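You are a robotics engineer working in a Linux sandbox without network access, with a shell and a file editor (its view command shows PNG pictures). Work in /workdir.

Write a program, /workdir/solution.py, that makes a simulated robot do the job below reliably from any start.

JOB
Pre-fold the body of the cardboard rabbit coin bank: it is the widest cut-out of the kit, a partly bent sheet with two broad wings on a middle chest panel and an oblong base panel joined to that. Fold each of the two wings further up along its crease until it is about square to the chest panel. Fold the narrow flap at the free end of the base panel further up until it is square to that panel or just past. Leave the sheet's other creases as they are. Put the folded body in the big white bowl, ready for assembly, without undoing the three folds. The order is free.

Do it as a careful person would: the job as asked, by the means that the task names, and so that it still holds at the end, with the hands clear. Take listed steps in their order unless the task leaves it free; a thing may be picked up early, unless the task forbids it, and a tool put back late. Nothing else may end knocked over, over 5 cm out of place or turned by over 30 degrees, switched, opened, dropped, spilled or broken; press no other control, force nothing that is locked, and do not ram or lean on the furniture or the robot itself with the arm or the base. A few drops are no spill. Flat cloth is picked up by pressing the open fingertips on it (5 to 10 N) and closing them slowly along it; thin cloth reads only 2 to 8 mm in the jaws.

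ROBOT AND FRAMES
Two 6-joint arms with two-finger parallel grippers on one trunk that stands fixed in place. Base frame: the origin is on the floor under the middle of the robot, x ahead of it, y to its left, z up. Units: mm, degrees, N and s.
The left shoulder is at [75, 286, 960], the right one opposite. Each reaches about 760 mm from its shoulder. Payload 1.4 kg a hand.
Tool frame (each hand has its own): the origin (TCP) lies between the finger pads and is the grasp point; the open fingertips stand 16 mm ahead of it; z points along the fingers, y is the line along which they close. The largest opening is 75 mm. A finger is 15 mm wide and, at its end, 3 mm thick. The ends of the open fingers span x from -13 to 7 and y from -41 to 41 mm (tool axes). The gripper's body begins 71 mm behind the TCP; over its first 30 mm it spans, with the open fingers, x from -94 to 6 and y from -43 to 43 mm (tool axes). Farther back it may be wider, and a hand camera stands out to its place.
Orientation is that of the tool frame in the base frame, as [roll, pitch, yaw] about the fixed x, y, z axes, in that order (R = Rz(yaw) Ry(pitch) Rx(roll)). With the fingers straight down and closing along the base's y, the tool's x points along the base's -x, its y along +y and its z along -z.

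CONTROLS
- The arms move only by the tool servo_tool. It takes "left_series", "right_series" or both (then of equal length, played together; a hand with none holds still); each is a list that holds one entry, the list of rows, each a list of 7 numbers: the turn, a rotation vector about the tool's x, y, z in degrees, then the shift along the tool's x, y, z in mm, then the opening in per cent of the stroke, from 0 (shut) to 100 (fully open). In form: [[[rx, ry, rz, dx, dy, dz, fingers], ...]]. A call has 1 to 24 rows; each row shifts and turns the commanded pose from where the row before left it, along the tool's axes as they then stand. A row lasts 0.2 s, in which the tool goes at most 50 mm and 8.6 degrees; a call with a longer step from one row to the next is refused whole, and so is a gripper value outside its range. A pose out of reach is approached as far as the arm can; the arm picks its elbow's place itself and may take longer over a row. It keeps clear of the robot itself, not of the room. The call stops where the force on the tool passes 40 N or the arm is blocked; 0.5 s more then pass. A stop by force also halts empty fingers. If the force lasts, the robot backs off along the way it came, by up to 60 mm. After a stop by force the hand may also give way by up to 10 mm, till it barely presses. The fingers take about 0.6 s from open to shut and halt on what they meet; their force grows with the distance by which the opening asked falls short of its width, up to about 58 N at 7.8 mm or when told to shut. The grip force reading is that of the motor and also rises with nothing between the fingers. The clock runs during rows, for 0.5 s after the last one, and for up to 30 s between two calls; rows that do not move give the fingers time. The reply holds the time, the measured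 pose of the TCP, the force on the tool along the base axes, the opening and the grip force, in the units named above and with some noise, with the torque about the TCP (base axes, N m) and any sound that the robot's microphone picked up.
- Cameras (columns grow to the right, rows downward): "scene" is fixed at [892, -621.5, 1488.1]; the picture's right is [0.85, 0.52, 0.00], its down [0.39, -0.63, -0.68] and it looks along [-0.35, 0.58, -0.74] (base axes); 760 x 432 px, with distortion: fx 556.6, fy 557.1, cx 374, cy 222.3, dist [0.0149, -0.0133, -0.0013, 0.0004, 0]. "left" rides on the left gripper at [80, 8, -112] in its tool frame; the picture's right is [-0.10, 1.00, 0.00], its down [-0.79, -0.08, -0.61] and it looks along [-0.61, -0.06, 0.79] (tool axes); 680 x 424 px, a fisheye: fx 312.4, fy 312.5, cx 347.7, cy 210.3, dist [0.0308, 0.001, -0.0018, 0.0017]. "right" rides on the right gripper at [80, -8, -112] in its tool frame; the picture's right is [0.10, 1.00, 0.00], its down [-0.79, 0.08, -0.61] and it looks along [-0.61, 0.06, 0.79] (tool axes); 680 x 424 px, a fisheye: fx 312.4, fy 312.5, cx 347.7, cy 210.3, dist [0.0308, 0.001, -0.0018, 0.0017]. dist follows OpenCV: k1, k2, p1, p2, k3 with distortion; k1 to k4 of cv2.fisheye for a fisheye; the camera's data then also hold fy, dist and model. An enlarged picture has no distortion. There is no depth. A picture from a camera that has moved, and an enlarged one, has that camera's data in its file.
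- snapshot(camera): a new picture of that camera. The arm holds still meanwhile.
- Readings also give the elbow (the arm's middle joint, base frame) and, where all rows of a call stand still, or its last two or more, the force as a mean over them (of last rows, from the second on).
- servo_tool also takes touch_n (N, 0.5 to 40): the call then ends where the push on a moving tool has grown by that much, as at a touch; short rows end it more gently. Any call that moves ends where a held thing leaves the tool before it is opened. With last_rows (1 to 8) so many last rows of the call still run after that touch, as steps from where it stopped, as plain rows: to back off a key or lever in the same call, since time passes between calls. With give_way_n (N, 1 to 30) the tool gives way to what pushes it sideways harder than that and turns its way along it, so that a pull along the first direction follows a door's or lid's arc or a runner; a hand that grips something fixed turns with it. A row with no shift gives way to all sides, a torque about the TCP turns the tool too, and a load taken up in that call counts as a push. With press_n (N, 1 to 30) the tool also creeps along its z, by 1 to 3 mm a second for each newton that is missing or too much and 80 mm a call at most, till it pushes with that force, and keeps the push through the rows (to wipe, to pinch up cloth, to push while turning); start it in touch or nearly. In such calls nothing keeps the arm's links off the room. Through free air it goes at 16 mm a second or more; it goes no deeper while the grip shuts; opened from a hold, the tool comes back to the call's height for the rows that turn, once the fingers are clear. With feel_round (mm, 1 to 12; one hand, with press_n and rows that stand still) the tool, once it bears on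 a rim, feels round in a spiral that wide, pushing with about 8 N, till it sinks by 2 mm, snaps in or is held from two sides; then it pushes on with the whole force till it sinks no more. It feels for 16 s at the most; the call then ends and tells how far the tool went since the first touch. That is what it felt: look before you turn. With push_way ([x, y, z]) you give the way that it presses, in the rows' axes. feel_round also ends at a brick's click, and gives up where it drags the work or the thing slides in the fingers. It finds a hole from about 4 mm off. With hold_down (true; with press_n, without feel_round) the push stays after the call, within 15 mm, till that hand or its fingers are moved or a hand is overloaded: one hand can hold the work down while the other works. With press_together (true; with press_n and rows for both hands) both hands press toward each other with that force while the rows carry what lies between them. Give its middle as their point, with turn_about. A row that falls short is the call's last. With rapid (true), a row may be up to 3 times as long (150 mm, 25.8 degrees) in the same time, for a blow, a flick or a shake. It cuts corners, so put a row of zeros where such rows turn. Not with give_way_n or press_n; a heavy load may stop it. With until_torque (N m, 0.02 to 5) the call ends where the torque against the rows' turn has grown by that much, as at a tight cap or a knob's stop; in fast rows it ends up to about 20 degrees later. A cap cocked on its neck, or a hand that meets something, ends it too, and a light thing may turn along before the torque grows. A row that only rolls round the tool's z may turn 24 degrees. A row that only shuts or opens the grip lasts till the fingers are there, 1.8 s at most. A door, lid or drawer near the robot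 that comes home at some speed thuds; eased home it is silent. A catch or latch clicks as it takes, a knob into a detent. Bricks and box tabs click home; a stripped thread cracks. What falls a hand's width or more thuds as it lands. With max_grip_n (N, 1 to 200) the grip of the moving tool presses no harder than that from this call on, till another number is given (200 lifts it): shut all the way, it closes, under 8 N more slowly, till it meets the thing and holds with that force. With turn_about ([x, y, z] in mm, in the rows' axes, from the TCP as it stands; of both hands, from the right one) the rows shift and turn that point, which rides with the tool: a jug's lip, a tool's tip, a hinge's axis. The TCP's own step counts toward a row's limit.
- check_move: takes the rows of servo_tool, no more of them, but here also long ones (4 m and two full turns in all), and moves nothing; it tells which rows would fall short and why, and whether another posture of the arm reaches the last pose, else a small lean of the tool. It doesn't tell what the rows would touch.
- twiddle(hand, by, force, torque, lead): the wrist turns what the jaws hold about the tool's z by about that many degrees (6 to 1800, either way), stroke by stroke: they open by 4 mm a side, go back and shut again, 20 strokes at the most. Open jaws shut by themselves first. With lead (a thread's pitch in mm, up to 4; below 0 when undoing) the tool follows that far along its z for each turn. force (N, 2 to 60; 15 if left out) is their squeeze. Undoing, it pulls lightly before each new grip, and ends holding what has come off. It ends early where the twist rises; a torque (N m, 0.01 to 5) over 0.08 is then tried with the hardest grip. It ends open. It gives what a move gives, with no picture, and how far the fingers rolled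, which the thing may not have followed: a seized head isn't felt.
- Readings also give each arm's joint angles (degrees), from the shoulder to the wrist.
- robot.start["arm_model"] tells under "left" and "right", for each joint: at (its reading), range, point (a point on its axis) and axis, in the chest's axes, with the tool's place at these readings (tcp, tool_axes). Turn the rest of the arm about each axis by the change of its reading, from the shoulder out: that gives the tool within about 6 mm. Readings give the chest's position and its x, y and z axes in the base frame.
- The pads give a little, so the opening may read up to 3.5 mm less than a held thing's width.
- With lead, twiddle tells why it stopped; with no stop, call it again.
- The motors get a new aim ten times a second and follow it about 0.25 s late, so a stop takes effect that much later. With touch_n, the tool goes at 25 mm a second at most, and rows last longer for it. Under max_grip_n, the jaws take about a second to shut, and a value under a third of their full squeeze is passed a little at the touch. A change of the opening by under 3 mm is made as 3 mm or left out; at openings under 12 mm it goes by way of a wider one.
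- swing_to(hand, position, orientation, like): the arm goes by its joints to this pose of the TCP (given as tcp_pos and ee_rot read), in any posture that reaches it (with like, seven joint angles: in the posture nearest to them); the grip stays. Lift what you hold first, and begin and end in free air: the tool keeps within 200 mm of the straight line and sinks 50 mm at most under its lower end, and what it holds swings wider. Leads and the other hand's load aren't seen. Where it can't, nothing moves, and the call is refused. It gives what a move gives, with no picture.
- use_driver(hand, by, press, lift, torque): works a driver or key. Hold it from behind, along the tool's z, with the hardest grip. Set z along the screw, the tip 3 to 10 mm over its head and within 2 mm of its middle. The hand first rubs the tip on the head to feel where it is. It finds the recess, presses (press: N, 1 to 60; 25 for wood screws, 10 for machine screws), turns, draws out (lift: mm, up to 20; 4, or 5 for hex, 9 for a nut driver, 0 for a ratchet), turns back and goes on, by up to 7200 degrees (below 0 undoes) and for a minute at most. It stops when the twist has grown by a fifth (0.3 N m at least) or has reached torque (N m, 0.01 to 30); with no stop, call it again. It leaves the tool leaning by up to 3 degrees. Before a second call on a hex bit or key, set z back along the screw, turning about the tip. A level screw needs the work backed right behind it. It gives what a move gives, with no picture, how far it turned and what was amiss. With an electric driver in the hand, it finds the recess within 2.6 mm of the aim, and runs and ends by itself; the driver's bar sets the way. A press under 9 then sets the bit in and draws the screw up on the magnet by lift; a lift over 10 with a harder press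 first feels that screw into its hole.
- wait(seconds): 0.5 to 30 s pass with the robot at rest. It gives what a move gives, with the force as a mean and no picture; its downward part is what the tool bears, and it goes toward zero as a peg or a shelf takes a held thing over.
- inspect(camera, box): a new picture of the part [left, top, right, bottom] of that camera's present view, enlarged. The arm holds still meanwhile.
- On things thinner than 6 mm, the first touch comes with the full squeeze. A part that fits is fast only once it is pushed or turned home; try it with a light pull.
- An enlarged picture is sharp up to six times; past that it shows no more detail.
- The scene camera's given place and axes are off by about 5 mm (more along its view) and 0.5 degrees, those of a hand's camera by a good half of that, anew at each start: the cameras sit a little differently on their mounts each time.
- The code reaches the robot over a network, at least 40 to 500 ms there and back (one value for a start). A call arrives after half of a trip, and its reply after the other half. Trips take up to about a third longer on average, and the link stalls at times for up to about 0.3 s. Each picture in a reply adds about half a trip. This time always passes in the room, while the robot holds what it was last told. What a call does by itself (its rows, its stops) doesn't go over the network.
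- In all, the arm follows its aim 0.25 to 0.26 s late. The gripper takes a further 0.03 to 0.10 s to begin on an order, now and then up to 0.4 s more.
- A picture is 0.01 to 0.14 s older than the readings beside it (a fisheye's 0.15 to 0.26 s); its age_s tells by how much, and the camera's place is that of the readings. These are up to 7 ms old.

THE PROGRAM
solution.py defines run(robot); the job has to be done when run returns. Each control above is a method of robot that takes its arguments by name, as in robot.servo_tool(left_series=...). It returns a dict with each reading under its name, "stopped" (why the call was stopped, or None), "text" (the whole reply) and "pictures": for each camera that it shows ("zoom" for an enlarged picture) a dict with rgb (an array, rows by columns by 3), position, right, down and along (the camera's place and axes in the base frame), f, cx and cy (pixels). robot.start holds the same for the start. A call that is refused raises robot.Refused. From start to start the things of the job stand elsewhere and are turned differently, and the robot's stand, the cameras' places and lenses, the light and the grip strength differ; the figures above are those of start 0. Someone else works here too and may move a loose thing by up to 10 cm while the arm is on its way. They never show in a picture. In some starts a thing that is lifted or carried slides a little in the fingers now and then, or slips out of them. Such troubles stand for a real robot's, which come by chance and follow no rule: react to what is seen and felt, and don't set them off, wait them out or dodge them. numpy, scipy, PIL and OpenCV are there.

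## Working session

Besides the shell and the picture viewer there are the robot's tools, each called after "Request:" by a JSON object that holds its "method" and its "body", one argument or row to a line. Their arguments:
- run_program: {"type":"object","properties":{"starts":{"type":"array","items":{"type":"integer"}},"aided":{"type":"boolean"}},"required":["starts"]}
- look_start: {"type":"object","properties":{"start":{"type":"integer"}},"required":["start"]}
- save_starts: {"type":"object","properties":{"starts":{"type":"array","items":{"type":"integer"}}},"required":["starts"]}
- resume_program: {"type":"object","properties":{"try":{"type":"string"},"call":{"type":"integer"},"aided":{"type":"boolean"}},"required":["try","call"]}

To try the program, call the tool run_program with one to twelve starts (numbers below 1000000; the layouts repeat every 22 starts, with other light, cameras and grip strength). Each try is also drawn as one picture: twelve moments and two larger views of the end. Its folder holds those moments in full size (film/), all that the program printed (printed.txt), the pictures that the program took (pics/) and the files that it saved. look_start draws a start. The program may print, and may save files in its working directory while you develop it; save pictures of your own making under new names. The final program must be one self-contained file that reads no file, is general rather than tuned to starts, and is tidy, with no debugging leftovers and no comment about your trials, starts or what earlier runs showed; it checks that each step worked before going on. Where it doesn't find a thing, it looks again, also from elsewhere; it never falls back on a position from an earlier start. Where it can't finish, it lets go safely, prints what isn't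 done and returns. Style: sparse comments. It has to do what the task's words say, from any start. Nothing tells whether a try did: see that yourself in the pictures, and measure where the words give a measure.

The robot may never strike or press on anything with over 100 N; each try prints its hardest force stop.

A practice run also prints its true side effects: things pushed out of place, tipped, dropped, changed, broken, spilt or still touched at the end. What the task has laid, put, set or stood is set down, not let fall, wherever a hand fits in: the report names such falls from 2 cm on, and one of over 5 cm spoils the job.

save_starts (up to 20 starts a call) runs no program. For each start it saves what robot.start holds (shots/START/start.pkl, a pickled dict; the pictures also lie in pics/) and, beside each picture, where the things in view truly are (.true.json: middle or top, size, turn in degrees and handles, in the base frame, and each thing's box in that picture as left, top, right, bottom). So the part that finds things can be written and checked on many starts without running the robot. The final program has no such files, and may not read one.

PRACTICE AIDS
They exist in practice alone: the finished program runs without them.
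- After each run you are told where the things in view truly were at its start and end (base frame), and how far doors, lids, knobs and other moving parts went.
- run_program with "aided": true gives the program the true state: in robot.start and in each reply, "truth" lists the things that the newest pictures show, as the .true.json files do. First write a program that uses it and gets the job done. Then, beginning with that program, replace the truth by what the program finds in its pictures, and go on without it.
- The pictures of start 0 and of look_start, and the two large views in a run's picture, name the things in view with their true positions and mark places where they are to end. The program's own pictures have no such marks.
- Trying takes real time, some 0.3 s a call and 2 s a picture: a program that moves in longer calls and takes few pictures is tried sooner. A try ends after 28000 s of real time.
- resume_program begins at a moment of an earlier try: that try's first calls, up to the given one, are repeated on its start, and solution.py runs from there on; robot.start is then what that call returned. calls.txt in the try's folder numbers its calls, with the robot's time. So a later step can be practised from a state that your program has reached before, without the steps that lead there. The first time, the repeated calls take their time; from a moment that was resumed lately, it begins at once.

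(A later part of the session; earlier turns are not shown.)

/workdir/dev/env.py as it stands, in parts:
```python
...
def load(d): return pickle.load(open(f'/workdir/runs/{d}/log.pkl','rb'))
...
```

View /workdir/runs/021_start308/film.png

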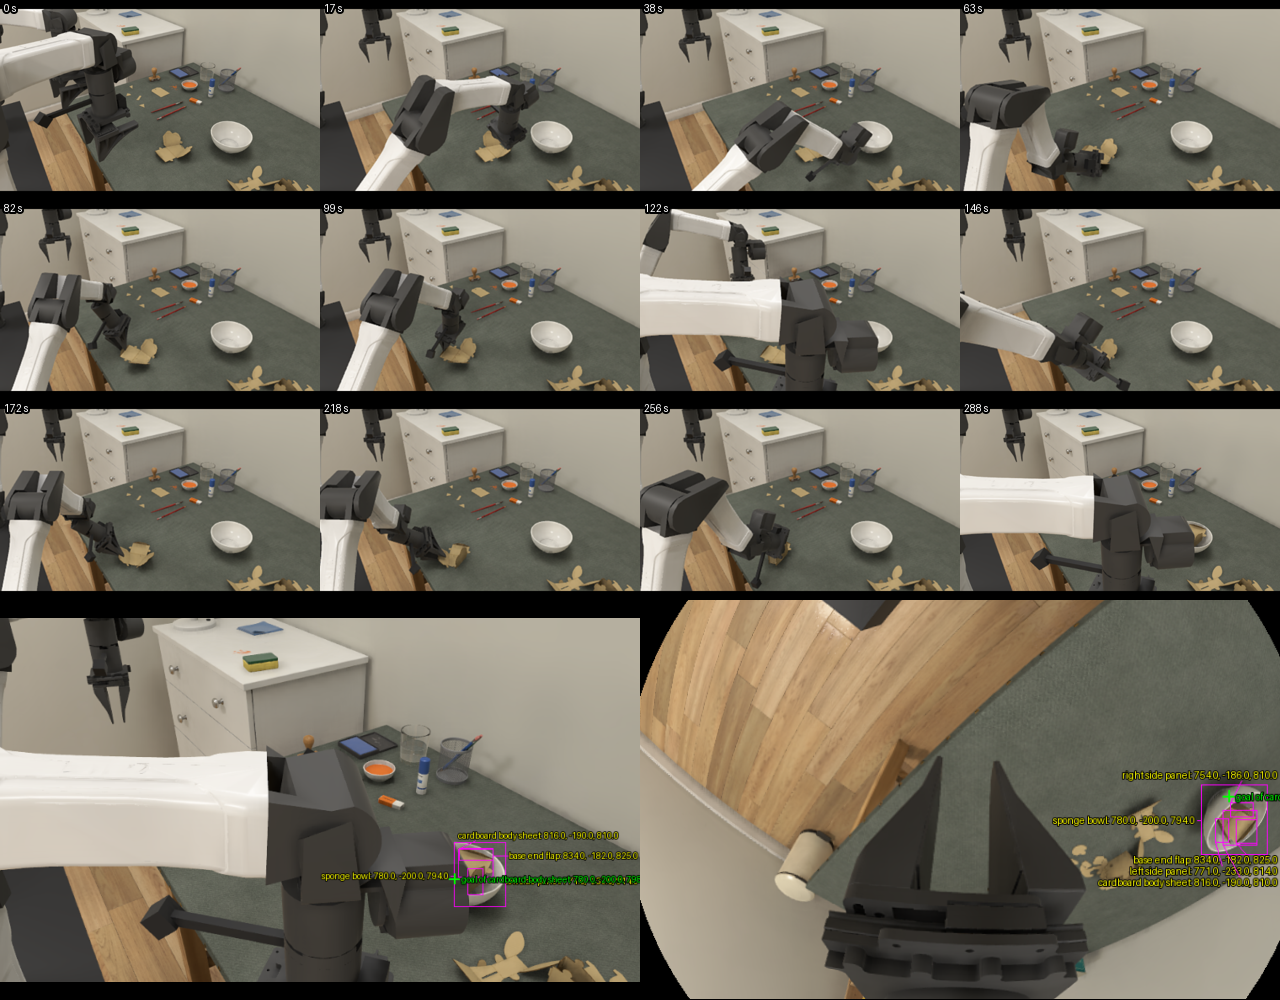

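```bash
cd /workdir/runs; ls 021_start308 021_start308/film | head -40; cat 021_start308/printed.txt; tail -15 021_start308/calls.txt | cut -c1-200; grep -il "left the\|slid\|stopped" 021_*/calls.txt
```

```text
021_start308:
calls.txt
film
film.png
pics
printed.txt
solution.py

021_start308/film:
00_0s.png
01_17s.png
02_38s.png
03_63s.png
04_82s.png
05_99s.png
06_122s.png
07_146s.png
08_172s.png
09_218s.png
10_256s.png
11_288s.png
The body is folded and lies in the bowl.
153 256.1 s inspect
154 261.8 s servo_tool
155 263.5 s servo_tool
156 263.6 s inspect
157 264.0 s inspect
158 267.2 s servo_tool
159 268.2 s servo_tool
160 268.4 s inspect
161 271.6 s servo_tool
162 272.7 s servo_tool
163 275.0 s servo_tool
164 277.3 s servo_tool
165 277.4 s inspect
166 283.7 s servo_tool
167 287.6 s servo_tool
```

```bash
cd /workdir/runs; python3 - <<'E'
import cv2,glob,numpy as np
ims=[]
for s in (308,306,310,305):
    f=sorted(glob.glob(f'021_start{s}/pics/*.png'))[-1];print(f)
    im=cv2.imread(f);k=380/max(im.shape[:2]);im=cv2.resize(im,None,fx=k,fy=k,interpolation=cv2.INTER_AREA)
    c=np.zeros((380,380,3),np.uint8);c[:im.shape[0],:im.shape[1]]=im[:380,:380];ims.append(c)
cv2.imwrite('/workdir/pics/a.png',np.hstack(ims))
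E
grep -il goal ../shots/*/pics/*.true.json | head -2; python3 - <<'E'
import json,glob
f=sorted(glob.glob('/workdir/shots/*/pics/*scene*.true.json'))[0];d=json.load(open(f))
L=d if isinstance(d,list) else d.get('things',d)
for t in L:
    if 'goal' in str(t) or 'body sheet' in str(t) or 'sponge bowl' in str(t): print(t)
E
```

```text
021_start308/pics/197_zoom.png
021_start306/pics/166_zoom.png
021_start310/pics/154_zoom.png
021_start305/pics/153_zoom.png
{'name': 'cardboard body sheet', 'centre': [553.0, -100.0, 764.0], 'size': [68.0, 50.0, 2.0], 'yaw': -90.0, 'tilt': 8, 'foot_top_z': [760.0, 768.0], 'box': [346, 222, 391, 261]}
{'name': 'sponge bowl', 'centre': [780.0, -200.0, 794.0], 'size': [150.0, 148.0, 68.0], 'yaw': -90.0, 'tilt': 0, 'foot_top_z': [760.0, 828.0], 'box': [416, 280, 528, 380]}
```

View /workdir/pics/a.png

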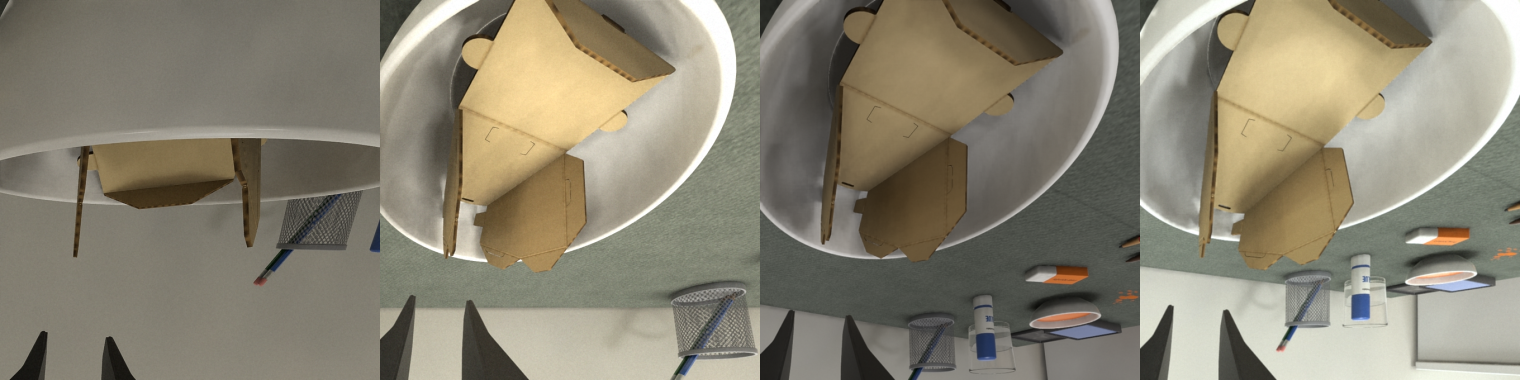

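Request:
{"method": "run_program", "body": {
  "starts": [4712,4713,4714,4715,4716,4717,4718,4719,4720,4721]
}}

```text
start 4712: the program ran to its end; ended at 225 s after 126 calls; force stops 0; side effects: none; picture: runs/022_start4712/film.png
truly, at the start (base frame, mm): base end flap middle [326.0, 0.0, 772.0], turned to 45.0 degrees (shut 0.0, open 98.0); left side panel middle [413.0, 39.0, 777.0], turned to 44.9 degrees (shut 0.0, open 82.0); right side panel middle [413.0, -39.0, 777.0], turned to 45.0 degrees (shut 0.0, open 82.0); cardboard body sheet middle [353.0, 0.0, 764.0], turned -90.0 degrees; sponge bowl middle [580.0, -100.0, 794.0], turned -90.0 degrees; left rear flap middle [412.0, 63.0, 799.0], turned to -0.0 degrees (shut 0.0, open 94.0); left floor flap middle [384.0, 51.0, 780.0], turned to 3.0 degrees (shut 0.0, open 109.0); right rear flap middle [412.0, -63.0, 799.0], turned to 2.0 degrees (shut 0.0, open 94.0); right floor flap middle [384.0, -52.0, 780.0], turned to 2.0 degrees (shut 0.0, open 109.0); right base tab middle [355.0, -37.0, 764.0], turned to 5.0 degrees (shut 0.0, open 109.0); left base tab middle [355.0, 37.0, 764.0], turned to -0.0 degrees (shut 0.0, open 109.0); left top flap middle [437.0, 45.0, 790.0], turned to -0.0 degrees (shut 0.0, open 85.0); right top flap middle [437.0, -45.0, 790.0], turned to -0.0 degrees (shut 0.0, open 85.0); chest panel middle [403.0, 0.0, 761.0], turned to 7.9 degrees (shut 0.0, open 99.0); left neck tab middle [441.0, 18.0, 766.0], turned to -0.0 degrees (shut 0.0, open 75.0); pencil middle [530.0, 200.0, 764.0], turned 3.0 degrees
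truly, at the end (base frame, mm): base end flap middle [528.0, -100.0, 809.0], turned to 95.5 degrees (shut 0.0, open 98.0); left side panel middle [605.0, -76.0, 817.0], turned to 87.2 degrees (shut 0.0, open 82.0); right side panel middle [605.0, -125.0, 818.0], turned to 88.2 degrees (shut 0.0, open 82.0); cardboard body sheet middle [550.0, -100.0, 799.0], turned -90.0 degrees; sponge bowl middle [580.0, -100.0, 794.0], turned -90.0 degrees; cardboard offcut middle [441.0, 460.0, 761.0], turned -20.0 degrees; cardboard tail middle [461.0, -394.0, 761.0], turned -86.0 degrees; cardboard offcut middle [470.0, 400.0, 761.0], turned -140.0 degrees; cardboard carrot middle [473.0, -427.0, 761.0], turned 114.0 degrees; cardboard offcut middle [453.0, 330.0, 761.0], turned -70.0 degrees; cardboard offcut middle [488.0, 521.0, 761.0], turned 60.0 degrees; rump panel middle [450.0, -255.0, 769.0], turned to 33.0 degrees (shut 0.0, open 29.0); right shoulder flap middle [512.0, -411.0, 761.0], turned to -0.0 degrees (shut 0.0, open -108.0); right whisker flap middle [540.0, -386.0, 784.0], turned to 76.0 degrees (shut 0.0, open 80.0); tail slit lip middle [453.0, -255.0, 767.0], turned to -0.0 degrees (shut 0.0, open 92.0); right back tab middle [480.0, -283.0, 764.0], turned to 48.0 degrees (shut 0.0, open 85.0)
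truly, parts that move: base end flap turns from 0 (shut) to 98 (open) degrees: 45 at the start, 45 to 101.4 on the way, 95.5 at the end; left side panel turns from 0 (shut) to 82 (open) degrees: 44.9 at the start, 43.5 to 95.2 on the way, 87.2 at the end; right side panel turns from 0 (shut) to 82 (open) degrees: 45 at the start, 43.5 to 97.2 on the way, 88.2 at the end; left rear flap turns from 0 (shut) to 94 (open) degrees: -0 at the start, -0 to -0 on the way, -0 at the end; left floor flap turns from 0 (shut) to 109 (open) degrees: 3 at the start, 0.9 to 4.7 on the way, 4.7 at the end; right rear flap turns from 0 (shut) to 94 (open) degrees: 2 at the start, 1.9 to 2.1 on the way, 2 at the end; right floor flap turns from 0 (shut) to 109 (open) degrees: 2 at the start, -0.6 to 2.5 on the way, 0.7 at the end; right base tab turns from 0 (shut) to 109 (open) degrees: 5 at the start, 5 to 5 on the way, 5 at the end
The body is folded and lies in the bowl.

start 4713: the program ran to its end; ended at 228 s after 124 calls; force stops 0; side effects: none; picture: runs/022_start4713/film.png
truly, at the start (base frame, mm): base end flap middle [326.0, -50.0, 772.0], turned to 45.0 degrees (shut 0.0, open 98.0); left side panel middle [413.0, -11.0, 777.0], turned to 44.9 degrees (shut 0.0, open 82.0); right side panel middle [413.0, -89.0, 777.0], turned to 45.0 degrees (shut 0.0, open 82.0); cardboard body sheet middle [353.0, -50.0, 764.0], turned -90.0 degrees; sponge bowl middle [580.0, -150.0, 794.0], turned -90.0 degrees; right rear flap middle [412.0, -113.0, 799.0], turned to 2.0 degrees (shut 0.0, open 94.0); right floor flap middle [384.0, -102.0, 780.0], turned to 2.0 degrees (shut 0.0, open 109.0); right base tab middle [355.0, -87.0, 764.0], turned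 to 5.0 degrees (shut 0.0, open 109.0); left rear flap middle [412.0, 13.0, 799.0], turned to -0.0 degrees (shut 0.0, open 94.0); left floor flap middle [384.0, 1.0, 780.0], turned to 3.0 degrees (shut 0.0, open 109.0); right top flap middle [437.0, -95.0, 790.0], turned to -0.0 degrees (shut 0.0, open 85.0); left base tab middle [355.0, -13.0, 764.0], turned to -0.0 degrees (shut 0.0, open 109.0); left top flap middle [437.0, -5.0, 790.0], turned to -0.0 degrees (shut 0.0, open 85.0); chest panel middle [403.0, -50.0, 761.0], turned to 7.9 degrees (shut 0.0, open 99.0); right neck tab middle [441.0, -68.0, 766.0], turned to -0.0 degrees (shut 0.0, open 75.0); left neck tab middle [441.0, -32.0, 766.0], turned to -0.0 degrees (shut 0.0, open 75.0)
truly, at the end (base frame, mm): base end flap middle [554.0, -197.0, 814.0], turned to 98.8 degrees (shut 0.0, open 98.0); left side panel middle [571.0, -119.0, 814.0], turned to 89.8 degrees (shut 0.0, open 82.0); right side panel middle [613.0, -143.0, 817.0], turned to 89.7 degrees (shut 0.0, open 82.0); cardboard body sheet middle [565.0, -179.0, 802.0], turned -30.0 degrees; sponge bowl middle [580.0, -150.0, 794.0], turned -90.0 degrees; cardboard offcut middle [441.0, 410.0, 761.0], turned -20.0 degrees; cardboard tail middle [461.0, -444.0, 761.0], turned -86.0 degrees; rump panel middle [450.0, -305.0, 769.0], turned to 33.0 degrees (shut 0.0, open 29.0); cardboard offcut middle [488.0, 471.0, 761.0], turned 60.0 degrees; tail slit lip middle [453.0, -305.0, 767.0], turned to -0.0 degrees (shut 0.0, open 92.0); cardboard carrot middle [472.0, -477.0, 761.0], turned 114.0 degrees; right back tab middle [480.0, -333.0, 764.0], turned to 48.0 degrees (shut 0.0, open 85.0); cardboard back strip with ears middle [480.0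, -310.0, 761.0], turned -100.0 degrees; right cheek panel middle [541.0, -400.0, 786.0], turned to 90.0 degrees (shut 0.0, open 90.0); right whisker flap middle [540.0, -436.0, 784.0], turned to 76.0 degrees (shut 0.0, open 80.0); right shoulder flap middle [512.0, -461.0, 761.0], turned to -0.0 degrees (shut 0.0, open -108.0)
truly, parts that move: base end flap turns from 0 (shut) to 98 (open) degrees: 45 at the start, 45 to 101.5 on the way, 98.8 at the end; left side panel turns from 0 (shut) to 82 (open) degrees: 44.9 at the start, 43.4 to 97.1 on the way, 89.8 at the end; right side panel turns from 0 (shut) to 82 (open) degrees: 45 at the start, 43.7 to 95.6 on the way, 89.7 at the end; right rear flap turns from 0 (shut) to 94 (open) degrees: 2 at the start, 2 to 2 on the way, 2 at the end; right floor flap turns from 0 (shut) to 109 (open) degrees: 2 at the start, -0.8 to 2.5 on the way, 1.7 at the end; right base tab turns from 0 (shut) to 109 (open) degrees: 5 at the start, 5 to 5 on the way, 5 at the end; left rear flap turns from 0 (shut) to 94 (open) degrees: -0 at the start, -0 to -0 on the way, -0 at the end; left floor flap turns from 0 (shut) to 109 (open) degrees: 3 at the start, -0.4 to 4.9 on the way, 4.7 at the end
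The body is folded and lies in the bowl.

start 4714: the program ran to its end; ended at 221 s after 130 calls; force stops 0; side effects: none; picture: runs/022_start4714/film.png
truly, at the start (base frame, mm): base end flap middle [376.0, -100.0, 772.0], turned to 45.0 degrees (shut 0.0, open 98.0); left side panel middle [463.0, -61.0, 777.0], turned to 44.9 degrees (shut 0.0, open 82.0); right side panel middle [463.0, -139.0, 777.0], turned to 45.0 degrees (shut 0.0, open 82.0); cardboard body sheet middle [403.0, -100.0, 764.0], turned -90.0 degrees; sponge bowl middle [630.0, -200.0, 794.0], turned -90.0 degrees; right floor flap middle [434.0, -152.0, 780.0], turned to 2.0 degrees (shut 0.0, open 109.0); right rear flap middle [462.0, -163.0, 799.0], turned to 2.0 degrees (shut 0.0, open 94.0); right base tab middle [405.0, -137.0, 764.0], turned to 5.0 degrees (shut 0.0, open 109.0); left base tab middle [405.0, -63.0, 764.0], turned to -0.0 degrees (shut 0.0, open 109.0); right top flap middle [487.0, -145.0, 790.0], turned to -0.0 degrees (shut 0.0, open 85.0); left floor flap middle [434.0, -49.0, 780.0], turned to 3.0 degrees (shut 0.0, open 109.0); left rear flap middle [462.0, -37.0, 799.0], turned to -0.0 degrees (shut 0.0, open 94.0); chest panel middle [453.0, -100.0, 761.0], turned to 7.9 degrees (shut 0.0, open 99.0); cardboard offcut middle [491.0, 360.0, 761.0], turned -20.0 degrees; cardboard offcut middle [503.0, 230.0, 761.0], turned -70.0 degrees; left top flap middle [487.0, -55.0, 790.0], turned to -0.0 degrees (shut 0.0, open 85.0)
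truly, at the end (base frame, mm): base end flap middle [589.0, -176.0, 801.0], turned to 97.2 degrees (shut 0.0, open 98.0); left side panel middle [665.0, -191.0, 823.0], turned to 86.1 degrees (shut 0.0, open 82.0); right side panel middle [640.0, -234.0, 823.0], turned to 87.8 degrees (shut 0.0, open 82.0); cardboard body sheet middle [609.0, -188.0, 795.0], turned -120.0 degrees; sponge bowl middle [630.0, -200.0, 794.0], turned -90.0 degrees; rump panel middle [500.0, -355.0, 769.0], turned to 33.0 degrees (shut 0.0, open 29.0); tail slit lip middle [503.0, -355.0, 767.0], turned to -0.0 degrees (shut 0.0, open 92.0); cardboard offcut middle [491.0, 360.0, 761.0], turned -20.0 degrees; cardboard tail middle [511.0, -494.0, 761.0], turned -86.0 degrees; right back tab middle [530.0, -383.0, 764.0], turned to 48.0 degrees (shut 0.0, open 85.0); cardboard back strip with ears middle [530.0, -360.0, 761.0], turned -100.0 degrees; left back tab middle [537.0, -339.0, 765.0], turned to 62.0 degrees (shut 0.0, open 85.0); cardboard carrot middle [522.0, -528.0, 761.0], turned 114.0 degrees; cardboard offcut middle [538.0, 421.0, 761.0], turned 60.0 degrees; cardboard offcut middle [520.0, 300.0, 761.0], turned -140.0 degrees; right head tab middle [562.0, -386.0, 762.0], turned to 12.0 degrees (shut 0.0, open 90.0)
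truly, parts that move: base end flap turns from 0 (shut) to 98 (open) degrees: 45 at the start, 45 to 101.9 on the way, 97.2 at the end; left side panel turns from 0 (shut) to 82 (open) degrees: 44.9 at the start, 42.1 to 93.7 on the way, 86.1 at the end; right side panel turns from 0 (shut) to 82 (open) degrees: 45 at the start, 43.8 to 96.6 on the way, 87.8 at the end; right floor flap turns from 0 (shut) to 109 (open) degrees: 2 at the start, -0.3 to 2.5 on the way, 0.8 at the end; right rear flap turns from 0 (shut) to 94 (open) degrees: 2 at the start, 1.9 to 2.4 on the way, 1.9 at the end; right base tab turns from 0 (shut) to 109 (open) degrees: 5 at the start, 5 to 5 on the way, 5 at the end; left base tab turns from 0 (shut) to 109 (open) degrees: -0 at the start, -0 to 0.9 on the way, 0.6 at the end; right top flap turns from 0 (shut) to 85 (open) degrees: -0 at the start, -0.1 to 0.7 on the way, -0 at the end
The body is folded and lies in the bowl.

start 4715: the program ran to its end; ended at 323 s after 163 calls; force stops 0; side effects: none; picture: runs/022_start4715/film.png
truly, at the start (base frame, mm): base end flap middle [376.0, -100.0, 772.0], turned to 45.0 degrees (shut 0.0, open 98.0); left side panel middle [463.0, -61.0, 777.0], turned to 44.9 degrees (shut 0.0, open 82.0); right side panel middle [463.0, -139.0, 777.0], turned to 45.0 degrees (shut 0.0, open 82.0); cardboard body sheet middle [403.0, -100.0, 764.0], turned -90.0 degrees; sponge bowl middle [630.0, -200.0, 794.0], turned -90.0 degrees; right rear flap middle [462.0, -163.0, 799.0], turned to 2.0 degrees (shut 0.0, open 94.0); right floor flap middle [434.0, -152.0, 780.0], turned to 2.0 degrees (shut 0.0, open 109.0); right base tab middle [405.0, -137.0, 764.0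], turned to 5.0 degrees (shut 0.0, open 109.0); left rear flap middle [462.0, -37.0, 799.0], turned to -0.0 degrees (shut 0.0, open 94.0); left floor flap middle [434.0, -49.0, 780.0], turned to 3.0 degrees (shut 0.0, open 109.0); left base tab middle [405.0, -63.0, 764.0], turned to -0.0 degrees (shut 0.0, open 109.0); right top flap middle [487.0, -145.0, 790.0], turned to -0.0 degrees (shut 0.0, open 85.0); rump panel middle [500.0, -355.0, 769.0], turned to 33.0 degrees (shut 0.0, open 29.0); left top flap middle [487.0, -55.0, 790.0], turned to -0.0 degrees (shut 0.0, open 85.0); chest panel middle [453.0, -100.0, 761.0], turned to 7.9 degrees (shut 0.0, open 99.0); right neck tab middle [491.0, -118.0, 766.0], turned to -0.0 degrees (shut 0.0, open 75.0)
truly, at the end (base frame, mm): base end flap middle [590.0, -234.0, 812.0], turned to 93.4 degrees (shut 0.0, open 98.0); left side panel middle [633.0, -167.0, 815.0], turned to 90.9 degrees (shut 0.0, open 82.0); right side panel middle [663.0, -203.0, 817.0], turned to 90.1 degrees (shut 0.0, open 82.0); cardboard body sheet middle [607.0, -220.0, 800.0], turned -50.0 degrees; sponge bowl middle [630.0, -200.0, 794.0], turned -90.0 degrees; rump panel middle [500.0, -355.0, 769.0], turned to 33.0 degrees (shut 0.0, open 29.0); cardboard offcut middle [503.0, 230.0, 761.0], turned -70.0 degrees; cardboard tail middle [511.0, -494.0, 761.0], turned -86.0 degrees; right back tab middle [530.0, -383.0, 764.0], turned to 48.0 degrees (shut 0.0, open 85.0); cardboard back strip with ears middle [530.0, -360.0, 761.0], turned -100.0 degrees; left back tab middle [537.0, -339.0, 765.0], turned to 62.0 degrees (shut 0.0, open 85.0); cardboard carrot middle [522.0, -528.0, 761.0], turned 114.0 degrees; right head tab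 middle [562.0, -386.0, 762.0], turned to 12.0 degrees (shut 0.0, open 90.0); left head tab middle [569.0, -347.0, 763.0], turned to 25.0 degrees (shut 0.0, open 90.0); right cheek panel middle [591.0, -450.0, 786.0], turned to 90.0 degrees (shut 0.0, open 90.0); ear panel middle [573.0, -368.0, 761.0], turned to -0.0 degrees (shut 0.0, open -33.0)
truly, parts that move: base end flap turns from 0 (shut) to 98 (open) degrees: 45 at the start, 45 to 99 on the way, 93.4 at the end; left side panel turns from 0 (shut) to 82 (open) degrees: 44.9 at the start, 43.1 to 100.1 on the way, 90.9 at the end; right side panel turns from 0 (shut) to 82 (open) degrees: 45 at the start, 43.3 to 98.1 on the way, 90.1 at the end; right rear flap turns from 0 (shut) to 94 (open) degrees: 2 at the start, 2 to 2 on the way, 2 at the end; right floor flap turns from 0 (shut) to 109 (open) degrees: 2 at the start, -0.8 to 2.6 on the way, 1.8 at the end; right base tab turns from 0 (shut) to 109 (open) degrees: 5 at the start, 5 to 5 on the way, 5 at the end; left rear flap turns from 0 (shut) to 94 (open) degrees: -0 at the start, -0.5 to -0 on the way, 0 at the end; left floor flap turns from 0 (shut) to 109 (open) degrees: 3 at the start, 0.9 to 5.9 on the way, 5.1 at the end
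The body is folded and lies in the bowl.

start 4716: the program ran to its end; ended at 272 s after 142 calls; force stops 0; side effects: none; picture: runs/022_start4716/film.png
truly, at the start (base frame, mm): base end flap middle [426.0, 0.0, 772.0], turned to 45.0 degrees (shut 0.0, open 98.0); left side panel middle [513.0, 39.0, 777.0], turned to 44.9 degrees (shut 0.0, open 82.0); right side panel middle [513.0, -39.0, 777.0], turned to 45.0 degrees (shut 0.0, open 82.0); cardboard body sheet middle [453.0, 0.0, 764.0], turned -90.0 degrees; sponge bowl middle [680.0, -100.0, 794.0], turned -90.0 degrees; left base tab middle [455.0, 37.0, 764.0], turned to -0.0 degrees (shut 0.0, open 109.0); right base tab middle [455.0, -37.0, 764.0], turned to 5.0 degrees (shut 0.0, open 109.0); left floor flap middle [484.0, 51.0, 780.0], turned to 3.0 degrees (shut 0.0, open 109.0); right floor flap middle [484.0, -52.0, 780.0], turned to 2.0 degrees (shut 0.0, open 109.0); left rear flap middle [512.0, 63.0, 799.0], turned to -0.0 degrees (shut 0.0, open 94.0); right rear flap middle [512.0, -63.0, 799.0], turned to 2.0 degrees (shut 0.0, open 94.0); left top flap middle [537.0, 45.0, 790.0], turned to -0.0 degrees (shut 0.0, open 85.0); right top flap middle [537.0, -45.0, 790.0], turned to -0.0 degrees (shut 0.0, open 85.0); chest panel middle [503.0, 0.0, 761.0], turned to 7.9 degrees (shut 0.0, open 99.0); left neck tab middle [541.0, 18.0, 766.0], turned to -0.0 degrees (shut 0.0, open 75.0); rump panel middle [550.0, -255.0, 769.0], turned to 33.0 degrees (shut 0.0, open 29.0)
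truly, at the end (base frame, mm): base end flap middle [629.0, -91.0, 812.0], turned to 95.9 degrees (shut 0.0, open 98.0); left side panel middle [708.0, -82.0, 817.0], turned to 89.1 degrees (shut 0.0, open 82.0); right side panel middle [699.0, -130.0, 821.0], turned to 86.2 degrees (shut 0.0, open 82.0); cardboard body sheet middle [650.0, -96.0, 802.0], turned -101.0 degrees; sponge bowl middle [680.0, -100.0, 794.0], turned -90.0 degrees; cardboard offcut middle [541.0, 461.0, 761.0], turned -20.0 degrees; cardboard tail middle [562.0, -394.0, 761.0], turned -86.0 degrees; cardboard offcut middle [553.0, 330.0, 761.0], turned -70.0 degrees; cardboard carrot middle [573.0, -427.0, 761.0], turned 114.0 degrees; cardboard offcut middle [570.0, 400.0, 761.0], turned -140.0 degrees; rump panel middle [550.0, -255.0, 769.0], turned to 33.0 degrees (shut 0.0, open 29.0); tail slit lip middle [553.0, -255.0, 767.0], turned to -0.0 degrees (shut 0.0, open 92.0); right back tab middle [580.0, -283.0, 764.0], turned to 48.0 degrees (shut 0.0, open 85.0); right shoulder flap middle [613.0, -411.0, 761.0], turned to -0.0 degrees (shut 0.0, open -108.0); cardboard offcut middle [588.0, 521.0, 761.0], turned 60.0 degrees; cardboard back strip with ears middle [580.0, -260.0, 761.0], turned -100.0 degrees
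truly, parts that move: base end flap turns from 0 (shut) to 98 (open) degrees: 45 at the start, 45 to 101.2 on the way, 95.9 at the end; left side panel turns from 0 (shut) to 82 (open) degrees: 44.9 at the start, 42.4 to 95 on the way, 89.1 at the end; right side panel turns from 0 (shut) to 82 (open) degrees: 45 at the start, 43.1 to 96.7 on the way, 86.2 at the end; left base tab turns from 0 (shut) to 109 (open) degrees: -0 at the start, -0 to 0.9 on the way, 0.6 at the end; right base tab turns from 0 (shut) to 109 (open) degrees: 5 at the start, 5 to 5 on the way, 5 at the end; left floor flap turns from 0 (shut) to 109 (open) degrees: 3 at the start, 0.2 to 4.8 on the way, 4.8 at the end; right floor flap turns from 0 (shut) to 109 (open) degrees: 2 at the start, -1.2 to 2.6 on the way, -0.2 at the end; left rear flap turns from 0 (shut) to 94 (open) degrees: -0 at the start, -0 to -0 on the way, -0 at the end
The body is folded and lies in the bowl.

start 4717: the program ran to its end; ended at 214 s after 139 calls; force stops 0; side effects: none; picture: runs/022_start4717/film.png
truly, at the start (base frame, mm): base end flap middle [326.0, 0.0, 772.0], turned to 45.0 degrees (shut 0.0, open 98.0); left side panel middle [413.0, 39.0, 777.0], turned to 44.9 degrees (shut 0.0, open 82.0); right side panel middle [413.0, -39.0, 777.0], turned to 45.0 degrees (shut 0.0, open 82.0); cardboard body sheet middle [353.0, 0.0, 764.0], turned -90.0 degrees; sponge bowl middle [580.0, -100.0, 794.0], turned -90.0 degrees; right rear flap middle [412.0, -63.0, 799.0], turned to 2.0 degrees (shut 0.0, open 94.0); left rear flap middle [412.0, 63.0, 799.0], turned to -0.0 degrees (shut 0.0, open 94.0); left floor flap middle [384.0, 51.0, 780.0], turned to 3.0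 degrees (shut 0.0, open 109.0); right floor flap middle [384.0, -52.0, 780.0], turned to 2.0 degrees (shut 0.0, open 109.0); left base tab middle [355.0, 37.0, 764.0], turned to -0.0 degrees (shut 0.0, open 109.0); right base tab middle [355.0, -37.0, 764.0], turned to 5.0 degrees (shut 0.0, open 109.0); right top flap middle [437.0, -45.0, 790.0], turned to -0.0 degrees (shut 0.0, open 85.0); left top flap middle [437.0, 45.0, 790.0], turned to -0.0 degrees (shut 0.0, open 85.0); rump panel middle [450.0, -255.0, 769.0], turned to 33.0 degrees (shut 0.0, open 29.0); chest panel middle [403.0, 0.0, 761.0], turned to 7.9 degrees (shut 0.0, open 99.0); tail slit lip middle [453.0, -255.0, 767.0], turned to -0.0 degrees (shut 0.0, open 92.0)
truly, at the end (base frame, mm): base end flap middle [528.0, -100.0, 810.0], turned to 96.6 degrees (shut 0.0, open 98.0); left side panel middle [605.0, -75.0, 818.0], turned to 86.9 degrees (shut 0.0, open 82.0); right side panel middle [604.0, -124.0, 818.0], turned to 89.3 degrees (shut 0.0, open 82.0); cardboard body sheet middle [550.0, -100.0, 800.0], turned -90.0 degrees; sponge bowl middle [580.0, -100.0, 794.0], turned -90.0 degrees; cardboard offcut middle [441.0, 460.0, 761.0], turned -20.0 degrees; cardboard offcut middle [470.0, 400.0, 761.0], turned -140.0 degrees; cardboard offcut middle [453.0, 330.0, 761.0], turned -70.0 degrees; cardboard tail middle [461.0, -394.0, 761.0], turned -86.0 degrees; cardboard carrot middle [473.0, -427.0, 761.0], turned 114.0 degrees; cardboard offcut middle [488.0, 521.0, 761.0], turned 60.0 degrees; right shoulder flap middle [512.0, -411.0, 761.0], turned to -0.0 degrees (shut 0.0, open -108.0); rump panel middle [450.0, -255.0, 769.0], turned to 33.0 degrees (shut 0.0, open 29.0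); right whisker flap middle [540.0, -386.0, 784.0], turned to 76.0 degrees (shut 0.0, open 80.0); tail slit lip middle [453.0, -255.0, 767.0], turned to -0.0 degrees (shut 0.0, open 92.0); right back tab middle [480.0, -283.0, 764.0], turned to 48.0 degrees (shut 0.0, open 85.0)
truly, parts that move: base end flap turns from 0 (shut) to 98 (open) degrees: 45 at the start, 45 to 102 on the way, 96.6 at the end; left side panel turns from 0 (shut) to 82 (open) degrees: 44.9 at the start, 42.4 to 94.6 on the way, 86.9 at the end; right side panel turns from 0 (shut) to 82 (open) degrees: 45 at the start, 43.3 to 97.6 on the way, 89.3 at the end; right rear flap turns from 0 (shut) to 94 (open) degrees: 2 at the start, 1.7 to 2.1 on the way, 1.7 at the end; left rear flap turns from 0 (shut) to 94 (open) degrees: -0 at the start, -0 to -0 on the way, -0 at the end; left floor flap turns from 0 (shut) to 109 (open) degrees: 3 at the start, 0.6 to 4.7 on the way, 4.7 at the end; right floor flap turns from 0 (shut) to 109 (open) degrees: 2 at the start, -1.5 to 2.7 on the way, 1.7 at the end; left base tab turns from 0 (shut) to 109 (open) degrees: -0 at the start, -0 to -0 on the way, -0 at the end
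The body is folded and lies in the bowl.

start 4718: the program ran to its end; ended at 271 s after 136 calls; force stops 0; side effects: none; picture: runs/022_start4718/film.png
truly, at the start (base frame, mm): base end flap middle [376.0, -50.0, 772.0], turned to 45.0 degrees (shut 0.0, open 98.0); left side panel middle [463.0, -11.0, 777.0], turned to 44.9 degrees (shut 0.0, open 82.0); right side panel middle [463.0, -89.0, 777.0], turned to 45.0 degrees (shut 0.0, open 82.0); cardboard body sheet middle [403.0, -50.0, 764.0], turned -90.0 degrees; sponge bowl middle [630.0, -150.0, 794.0], turned -90.0 degrees; right rear flap middle [462.0, -113.0, 799.0], turned to 2.0 degrees (shut 0.0, open 94.0); right floor flap middle [434.0, -102.0, 780.0], turned to 2.0 degrees (shut 0.0, open 109.0); right base tab middle [405.0, -87.0, 764.0], turned to 5.0 degrees (shut 0.0, open 109.0); left rear flap middle [462.0, 13.0, 799.0], turned to -0.0 degrees (shut 0.0, open 94.0); left floor flap middle [434.0, 1.0, 780.0], turned to 3.0 degrees (shut 0.0, open 109.0); left base tab middle [405.0, -13.0, 764.0], turned to -0.0 degrees (shut 0.0, open 109.0); right top flap middle [487.0, -95.0, 790.0], turned to -0.0 degrees (shut 0.0, open 85.0); left top flap middle [487.0, -5.0, 790.0], turned to -0.0 degrees (shut 0.0, open 85.0); chest panel middle [453.0, -50.0, 761.0], turned to 7.9 degrees (shut 0.0, open 99.0); left neck tab middle [491.0, -32.0, 766.0], turned to -0.0 degrees (shut 0.0, open 75.0); rump panel middle [500.0, -305.0, 769.0], turned to 33.0 degrees (shut 0.0, open 29.0)
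truly, at the end (base frame, mm): base end flap middle [585.0, -133.0, 801.0], turned to 96.8 degrees (shut 0.0, open 98.0); left side panel middle [663.0, -136.0, 822.0], turned to 85.9 degrees (shut 0.0, open 82.0); right side panel middle [645.0, -184.0, 823.0], turned to 85.4 degrees (shut 0.0, open 82.0); cardboard body sheet middle [607.0, -142.0, 796.0], turned -112.0 degrees; sponge bowl middle [630.0, -150.0, 794.0], turned -90.0 degrees; cardboard offcut middle [491.0, 410.0, 761.0], turned -20.0 degrees; cardboard offcut middle [520.0, 350.0, 761.0], turned -140.0 degrees; cardboard offcut middle [538.0, 471.0, 761.0], turned 60.0 degrees; cardboard offcut middle [503.0, 280.0, 761.0], turned -70.0 degrees; cardboard tail middle [511.0, -444.0, 761.0], turned -86.0 degrees; rump panel middle [500.0, -305.0, 769.0], turned to 33.0 degrees (shut 0.0, open 29.0); cardboard carrot middle [522.0, -478.0, 761.0], turned 114.0 degrees; right back tab middle [530.0, -333.0, 764.0], turned to 48.0 degrees (shut 0.0, open 85.0); cardboard back strip with ears middle [530.0, -310.0, 761.0], turned -100.0 degrees; left back tab middle [537.0, -289.0, 765.0], turned to 62.0 degrees (shut 0.0, open 85.0); right shoulder flap middle [562.0, -461.0, 761.0], turned to -0.0 degrees (shut 0.0, open -108.0)
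truly, parts that move: base end flap turns from 0 (shut) to 98 (open) degrees: 45 at the start, 45 to 101.9 on the way, 96.8 at the end; left side panel turns from 0 (shut) to 82 (open) degrees: 44.9 at the start, 43.7 to 93.9 on the way, 85.9 at the end; right side panel turns from 0 (shut) to 82 (open) degrees: 45 at the start, 43.3 to 95.3 on the way, 85.4 at the end; right rear flap turns from 0 (shut) to 94 (open) degrees: 2 at the start, 1.8 to 2 on the way, 2 at the end; right floor flap turns from 0 (shut) to 109 (open) degrees: 2 at the start, -1.3 to 2.6 on the way, -0.3 at the end; right base tab turns from 0 (shut) to 109 (open) degrees: 5 at the start, 5 to 5 on the way, 5 at the end; left rear flap turns from 0 (shut) to 94 (open) degrees: -0 at the start, -0 to -0 on the way, 0 at the end; left floor flap turns from 0 (shut) to 109 (open) degrees: 3 at the start, 0.7 to 4.6 on the way, 4.6 at the end
The body is folded and lies in the bowl.

start 4719: the program ran to its end; ended at 233 s after 137 calls; force stops 0; side effects: none; picture: runs/022_start4719/film.png
truly, at the start (base frame, mm): base end flap middle [476.0, -100.0, 772.0], turned to 45.0 degrees (shut 0.0, open 98.0); left side panel middle [563.0, -61.0, 777.0], turned to 44.9 degrees (shut 0.0, open 82.0); right side panel middle [563.0, -139.0, 777.0], turned to 45.0 degrees (shut 0.0, open 82.0); cardboard body sheet middle [503.0, -100.0, 764.0], turned -90.0 degrees; sponge bowl middle [730.0, -200.0, 794.0], turned -90.0 degrees; right base tab middle [505.0, -137.0, 764.0], turned to 5.0 degrees (shut 0.0, open 109.0); right floor flap middle [534.0, -152.0, 780.0], turned to 2.0 degrees (shut 0.0, open 109.0); left base tab middle [505.0, -63.0, 764.0], turned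 to -0.0 degrees (shut 0.0, open 109.0); right rear flap middle [562.0, -163.0, 799.0], turned to 2.0 degrees (shut 0.0, open 94.0); left floor flap middle [534.0, -49.0, 780.0], turned to 3.0 degrees (shut 0.0, open 109.0); left rear flap middle [562.0, -37.0, 799.0], turned to -0.0 degrees (shut 0.0, open 94.0); chest panel middle [553.0, -100.0, 761.0], turned to 7.9 degrees (shut 0.0, open 99.0); right top flap middle [587.0, -145.0, 790.0], turned to -0.0 degrees (shut 0.0, open 85.0); left top flap middle [587.0, -55.0, 790.0], turned to -0.0 degrees (shut 0.0, open 85.0); left neck tab middle [591.0, -82.0, 766.0], turned to -0.0 degrees (shut 0.0, open 75.0); rump panel middle [600.0, -355.0, 769.0], turned to 33.0 degrees (shut 0.0, open 29.0)
truly, at the end (base frame, mm): base end flap middle [691.0, -219.0, 794.0], turned to 96.2 degrees (shut 0.0, open 98.0); left side panel middle [747.0, -168.0, 823.0], turned to 87.2 degrees (shut 0.0, open 82.0); right side panel middle [764.0, -214.0, 829.0], turned to 86.5 degrees (shut 0.0, open 82.0); cardboard body sheet middle [714.0, -210.0, 792.0], turned -69.0 degrees; sponge bowl middle [730.0, -200.0, 794.0], turned -90.0 degrees; cardboard offcut middle [591.0, 360.0, 761.0], turned -20.0 degrees; cardboard offcut middle [638.0, 421.0, 761.0], turned 60.0 degrees; rump panel middle [600.0, -355.0, 769.0], turned to 33.0 degrees (shut 0.0, open 29.0); cardboard offcut middle [620.0, 300.0, 761.0], turned -140.0 degrees; cardboard tail middle [611.0, -494.0, 761.0], turned -86.0 degrees; cardboard offcut middle [603.0, 230.0, 761.0], turned -70.0 degrees; right back tab middle [630.0, -383.0, 764.0], turned to 48.0 degrees (shut 0.0, open 85.0); cardboard back strip with ears middle [630.0, -360.0, 761.0],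 turned -100.0 degrees; cardboard carrot middle [622.0, -528.0, 761.0], turned 114.0 degrees; left back tab middle [637.0, -339.0, 765.0], turned to 62.0 degrees (shut 0.0, open 85.0)
truly, parts that move: base end flap turns from 0 (shut) to 98 (open) degrees: 45 at the start, 45 to 102.5 on the way, 96.2 at the end; left side panel turns from 0 (shut) to 82 (open) degrees: 44.9 at the start, 43.3 to 96.2 on the way, 87.2 at the end; right side panel turns from 0 (shut) to 82 (open) degrees: 45 at the start, 43 to 94.4 on the way, 86.5 at the end; right base tab turns from 0 (shut) to 109 (open) degrees: 5 at the start, 5 to 5 on the way, 5 at the end; right floor flap turns from 0 (shut) to 109 (open) degrees: 2 at the start, -0.5 to 2.8 on the way, -0.3 at the end; left base tab turns from 0 (shut) to 109 (open) degrees: -0 at the start, -0 to 0.4 on the way, 0.2 at the end; right rear flap turns from 0 (shut) to 94 (open) degrees: 2 at the start, 2 to 2 on the way, 2 at the end; left floor flap turns from 0 (shut) to 109 (open) degrees: 3 at the start, 0.4 to 4.9 on the way, 4.9 at the end
The body is folded and lies in the bowl.

start 4720: the program ran to its end; ended at 223 s after 126 calls; force stops 0; side effects: none; picture: runs/022_start4720/film.png
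truly, at the start (base frame, mm): base end flap middle [426.0, -50.0, 772.0], turned to 45.0 degrees (shut 0.0, open 98.0); left side panel middle [513.0, -11.0, 777.0], turned to 44.9 degrees (shut 0.0, open 82.0); right side panel middle [513.0, -89.0, 777.0], turned to 45.0 degrees (shut 0.0, open 82.0); cardboard body sheet middle [453.0, -50.0, 764.0], turned -90.0 degrees; sponge bowl middle [680.0, -150.0, 794.0], turned -90.0 degrees; right base tab middle [455.0, -87.0, 764.0], turned to 5.0 degrees (shut 0.0, open 109.0); right floor flap middle [484.0, -102.0, 780.0], turned to 2.0 degrees (shut 0.0, open 109.0); right rear flap middle [512.0, -113.0, 799.0], turned to 2.0 degrees (shut 0.0, open 94.0); left base tab middle [455.0, -13.0, 764.0], turned to -0.0 degrees (shut 0.0, open 109.0); right top flap middle [537.0, -95.0, 790.0], turned to -0.0 degrees (shut 0.0, open 85.0); left floor flap middle [484.0, 1.0, 780.0], turned to 3.0 degrees (shut 0.0, open 109.0); left rear flap middle [512.0, 13.0, 799.0], turned to -0.0 degrees (shut 0.0, open 94.0); chest panel middle [503.0, -50.0, 761.0], turned to 7.9 degrees (shut 0.0, open 99.0); left top flap middle [537.0, -5.0, 790.0], turned to -0.0 degrees (shut 0.0, open 85.0); left neck tab middle [541.0, -32.0, 766.0], turned to -0.0 degrees (shut 0.0, open 75.0); rump panel middle [550.0, -305.0, 769.0], turned to 33.0 degrees (shut 0.0, open 29.0)
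truly, at the end (base frame, mm): base end flap middle [644.0, -176.0, 795.0], turned to 94.5 degrees (shut 0.0, open 98.0); left side panel middle [692.0, -117.0, 823.0], turned to 88.0 degrees (shut 0.0, open 82.0); right side panel middle [715.0, -159.0, 829.0], turned to 89.8 degrees (shut 0.0, open 82.0); cardboard body sheet middle [666.0, -164.0, 793.0], turned -61.0 degrees; sponge bowl middle [680.0, -150.0, 794.0], turned -90.0 degrees; cardboard offcut middle [541.0, 410.0, 761.0], turned -20.0 degrees; cardboard tail middle [561.0, -444.0, 761.0], turned -86.0 degrees; rump panel middle [550.0, -305.0, 769.0], turned to 33.0 degrees (shut 0.0, open 29.0); cardboard offcut middle [570.0, 350.0, 761.0], turned -140.0 degrees; cardboard offcut middle [553.0, 280.0, 761.0], turned -70.0 degrees; cardboard carrot middle [572.0, -478.0, 761.0], turned 114.0 degrees; cardboard offcut middle [588.0, 471.0, 761.0], turned 60.0 degrees; right back tab middle [580.0, -333.0, 764.0], turned to 48.0 degrees (shut 0.0, open 85.0); cardboard back strip with ears middle [580.0, -310.0, 761.0], turned -100.0 degrees; left back tab middle [587.0, -289.0, 765.0], turned to 62.0 degrees (shut 0.0, open 85.0); right shoulder flap middle [612.0, -461.0, 761.0], turned to -0.0 degrees (shut 0.0, open -108.0)
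truly, parts that move: base end flap turns from 0 (shut) to 98 (open) degrees: 45 at the start, 45 to 99.2 on the way, 94.5 at the end; left side panel turns from 0 (shut) to 82 (open) degrees: 44.9 at the start, 44.2 to 97.2 on the way, 88 at the end; right side panel turns from 0 (shut) to 82 (open) degrees: 45 at the start, 44 to 96.5 on the way, 89.8 at the end; right base tab turns from 0 (shut) to 109 (open) degrees: 5 at the start, 5 to 5 on the way, 5 at the end; right floor flap turns from 0 (shut) to 109 (open) degrees: 2 at the start, -1.2 to 2.5 on the way, 1.8 at the end; right rear flap turns from 0 (shut) to 94 (open) degrees: 2 at the start, 2 to 2 on the way, 2 at the end; left base tab turns from 0 (shut) to 109 (open) degrees: -0 at the start, -0 to -0 on the way, -0 at the end; right top flap turns from 0 (shut) to 85 (open) degrees: -0 at the start, -0 to -0 on the way, 0 at the end
The body is folded and lies in the bowl.

start 4721: the program ran to its end; ended at 224 s after 134 calls; force stops 0; side effects: none; picture: runs/022_start4721/film.png
truly, at the start (base frame, mm): base end flap middle [326.0, -50.0, 772.0], turned to 45.0 degrees (shut 0.0, open 98.0); left side panel middle [413.0, -11.0, 777.0], turned to 44.9 degrees (shut 0.0, open 82.0); right side panel middle [413.0, -89.0, 777.0], turned to 45.0 degrees (shut 0.0, open 82.0); cardboard body sheet middle [353.0, -50.0, 764.0], turned -90.0 degrees; sponge bowl middle [580.0, -150.0, 794.0], turned -90.0 degrees; right rear flap middle [412.0, -113.0, 799.0], turned to 2.0 degrees (shut 0.0, open 94.0); left rear flap middle [412.0, 13.0, 799.0], turned to -0.0 degrees (shut 0.0, open 94.0); left floor flap middle [384.0, 1.0, 780.0], turned to 3.0 degrees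 (shut 0.0, open 109.0); right floor flap middle [384.0, -102.0, 780.0], turned to 2.0 degrees (shut 0.0, open 109.0); left base tab middle [355.0, -13.0, 764.0], turned to -0.0 degrees (shut 0.0, open 109.0); rump panel middle [450.0, -305.0, 769.0], turned to 33.0 degrees (shut 0.0, open 29.0); right top flap middle [437.0, -95.0, 790.0], turned to -0.0 degrees (shut 0.0, open 85.0); right base tab middle [355.0, -87.0, 764.0], turned to 5.0 degrees (shut 0.0, open 109.0); left top flap middle [437.0, -5.0, 790.0], turned to -0.0 degrees (shut 0.0, open 85.0); left back tab middle [487.0, -289.0, 765.0], turned to 62.0 degrees (shut 0.0, open 85.0); cardboard back strip with ears middle [480.0, -310.0, 761.0], turned -100.0 degrees
truly, at the end (base frame, mm): base end flap middle [534.0, -168.0, 802.0], turned to 98.0 degrees (shut 0.0, open 98.0); left side panel middle [595.0, -118.0, 821.0], turned to 87.6 degrees (shut 0.0, open 82.0); right side panel middle [613.0, -164.0, 822.0], turned to 87.4 degrees (shut 0.0, open 82.0); cardboard body sheet middle [556.0, -160.0, 796.0], turned -69.0 degrees; sponge bowl middle [580.0, -150.0, 794.0], turned -90.0 degrees; cardboard offcut middle [441.0, 410.0, 761.0], turned -20.0 degrees; cardboard offcut middle [488.0, 471.0, 761.0], turned 60.0 degrees; cardboard tail middle [461.0, -444.0, 761.0], turned -86.0 degrees; rump panel middle [450.0, -305.0, 769.0], turned to 33.0 degrees (shut 0.0, open 29.0); cardboard carrot middle [472.0, -477.0, 761.0], turned 114.0 degrees; tail slit lip middle [453.0, -305.0, 767.0], turned to -0.0 degrees (shut 0.0, open 92.0); right back tab middle [480.0, -333.0, 764.0], turned to 48.0 degrees (shut 0.0, open 85.0); cardboard back strip with ears middle [480.0, -310.0, 761.0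], turned -100.0 degrees; right whisker flap middle [540.0, -436.0, 784.0], turned to 76.0 degrees (shut 0.0, open 80.0); right cheek panel middle [541.0, -400.0, 786.0], turned to 90.0 degrees (shut 0.0, open 90.0); right shoulder flap middle [512.0, -461.0, 761.0], turned to -0.0 degrees (shut 0.0, open -108.0)
truly, parts that move: base end flap turns from 0 (shut) to 98 (open) degrees: 45 at the start, 45 to 102.9 on the way, 98 at the end; left side panel turns from 0 (shut) to 82 (open) degrees: 44.9 at the start, 43.2 to 96.7 on the way, 87.6 at the end; right side panel turns from 0 (shut) to 82 (open) degrees: 45 at the start, 44.4 to 94.7 on the way, 87.4 at the end; right rear flap turns from 0 (shut) to 94 (open) degrees: 2 at the start, 2 to 2 on the way, 2 at the end; left rear flap turns from 0 (shut) to 94 (open) degrees: -0 at the start, -0 to -0 on the way, -0 at the end; left floor flap turns from 0 (shut) to 109 (open) degrees: 3 at the start, 0.3 to 4.8 on the way, 4.8 at the end; right floor flap turns from 0 (shut) to 109 (open) degrees: 2 at the start, -1.2 to 2.5 on the way, -0.2 at the end; left base tab turns from 0 (shut) to 109 (open) degrees: -0 at the start, -0 to 1.3 on the way, 0.8 at the end
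The body is folded and lies in the bowl.
```

```bash
cd /workdir; cmp solution.py runs/022_start4721/solution.py && cmp solution.py runs/021_start300/solution.py && echo same file
grep -nE "open\(|pickle|truth|os\.|print\(" solution.py
for d in runs/02[12]_*; do echo -n "$(basename $d | sed 's/.*start//'):$(grep -c snapshot $d/calls.txt) "; done; echo; cat runs/02[12]_*/printed.txt | sort | uniq -c
ls runs/022_start4715/pics | grep -v zoom | grep png | grep -v -E "_(left|right|scene).png" | head -3; ls runs/022_start4715/pics | tail -6; cat runs/022_start4715/pics/$(ls runs/022_start4715/pics | grep zoom.json | tail -1) | tr -d ' \n' | cut -c1-500
```

```text
same file
1360:        print('Not done:', ', '.join(job.left_to_do()), *(f'({trouble})' for trouble in troubles[-1:]))
1363:        print('The body is folded and lies in the bowl.')
300:3 301:3 302:3 303:3 304:3 305:3 306:3 307:3 308:3 309:3 310:3 311:4 4712:3 4713:3 4714:3 4715:3 4716:3 4717:3 4718:3 4719:3 4720:3 4721:3 
     22 The body is folded and lies in the bowl.
179_zoom.json
179_zoom.png
184_zoom.json
184_zoom.png
192_zoom.json
192_zoom.png
{"position":[514.3,-229.4,933.7],"right":[-0.4527,0.89,-0.0546],"down":[0.1612,0.1419,0.9766],"along":[0.877,0.4333,-0.2077],"f":561.9,"cx":475.8,"cy":627.0,"age_s":0.182}
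```

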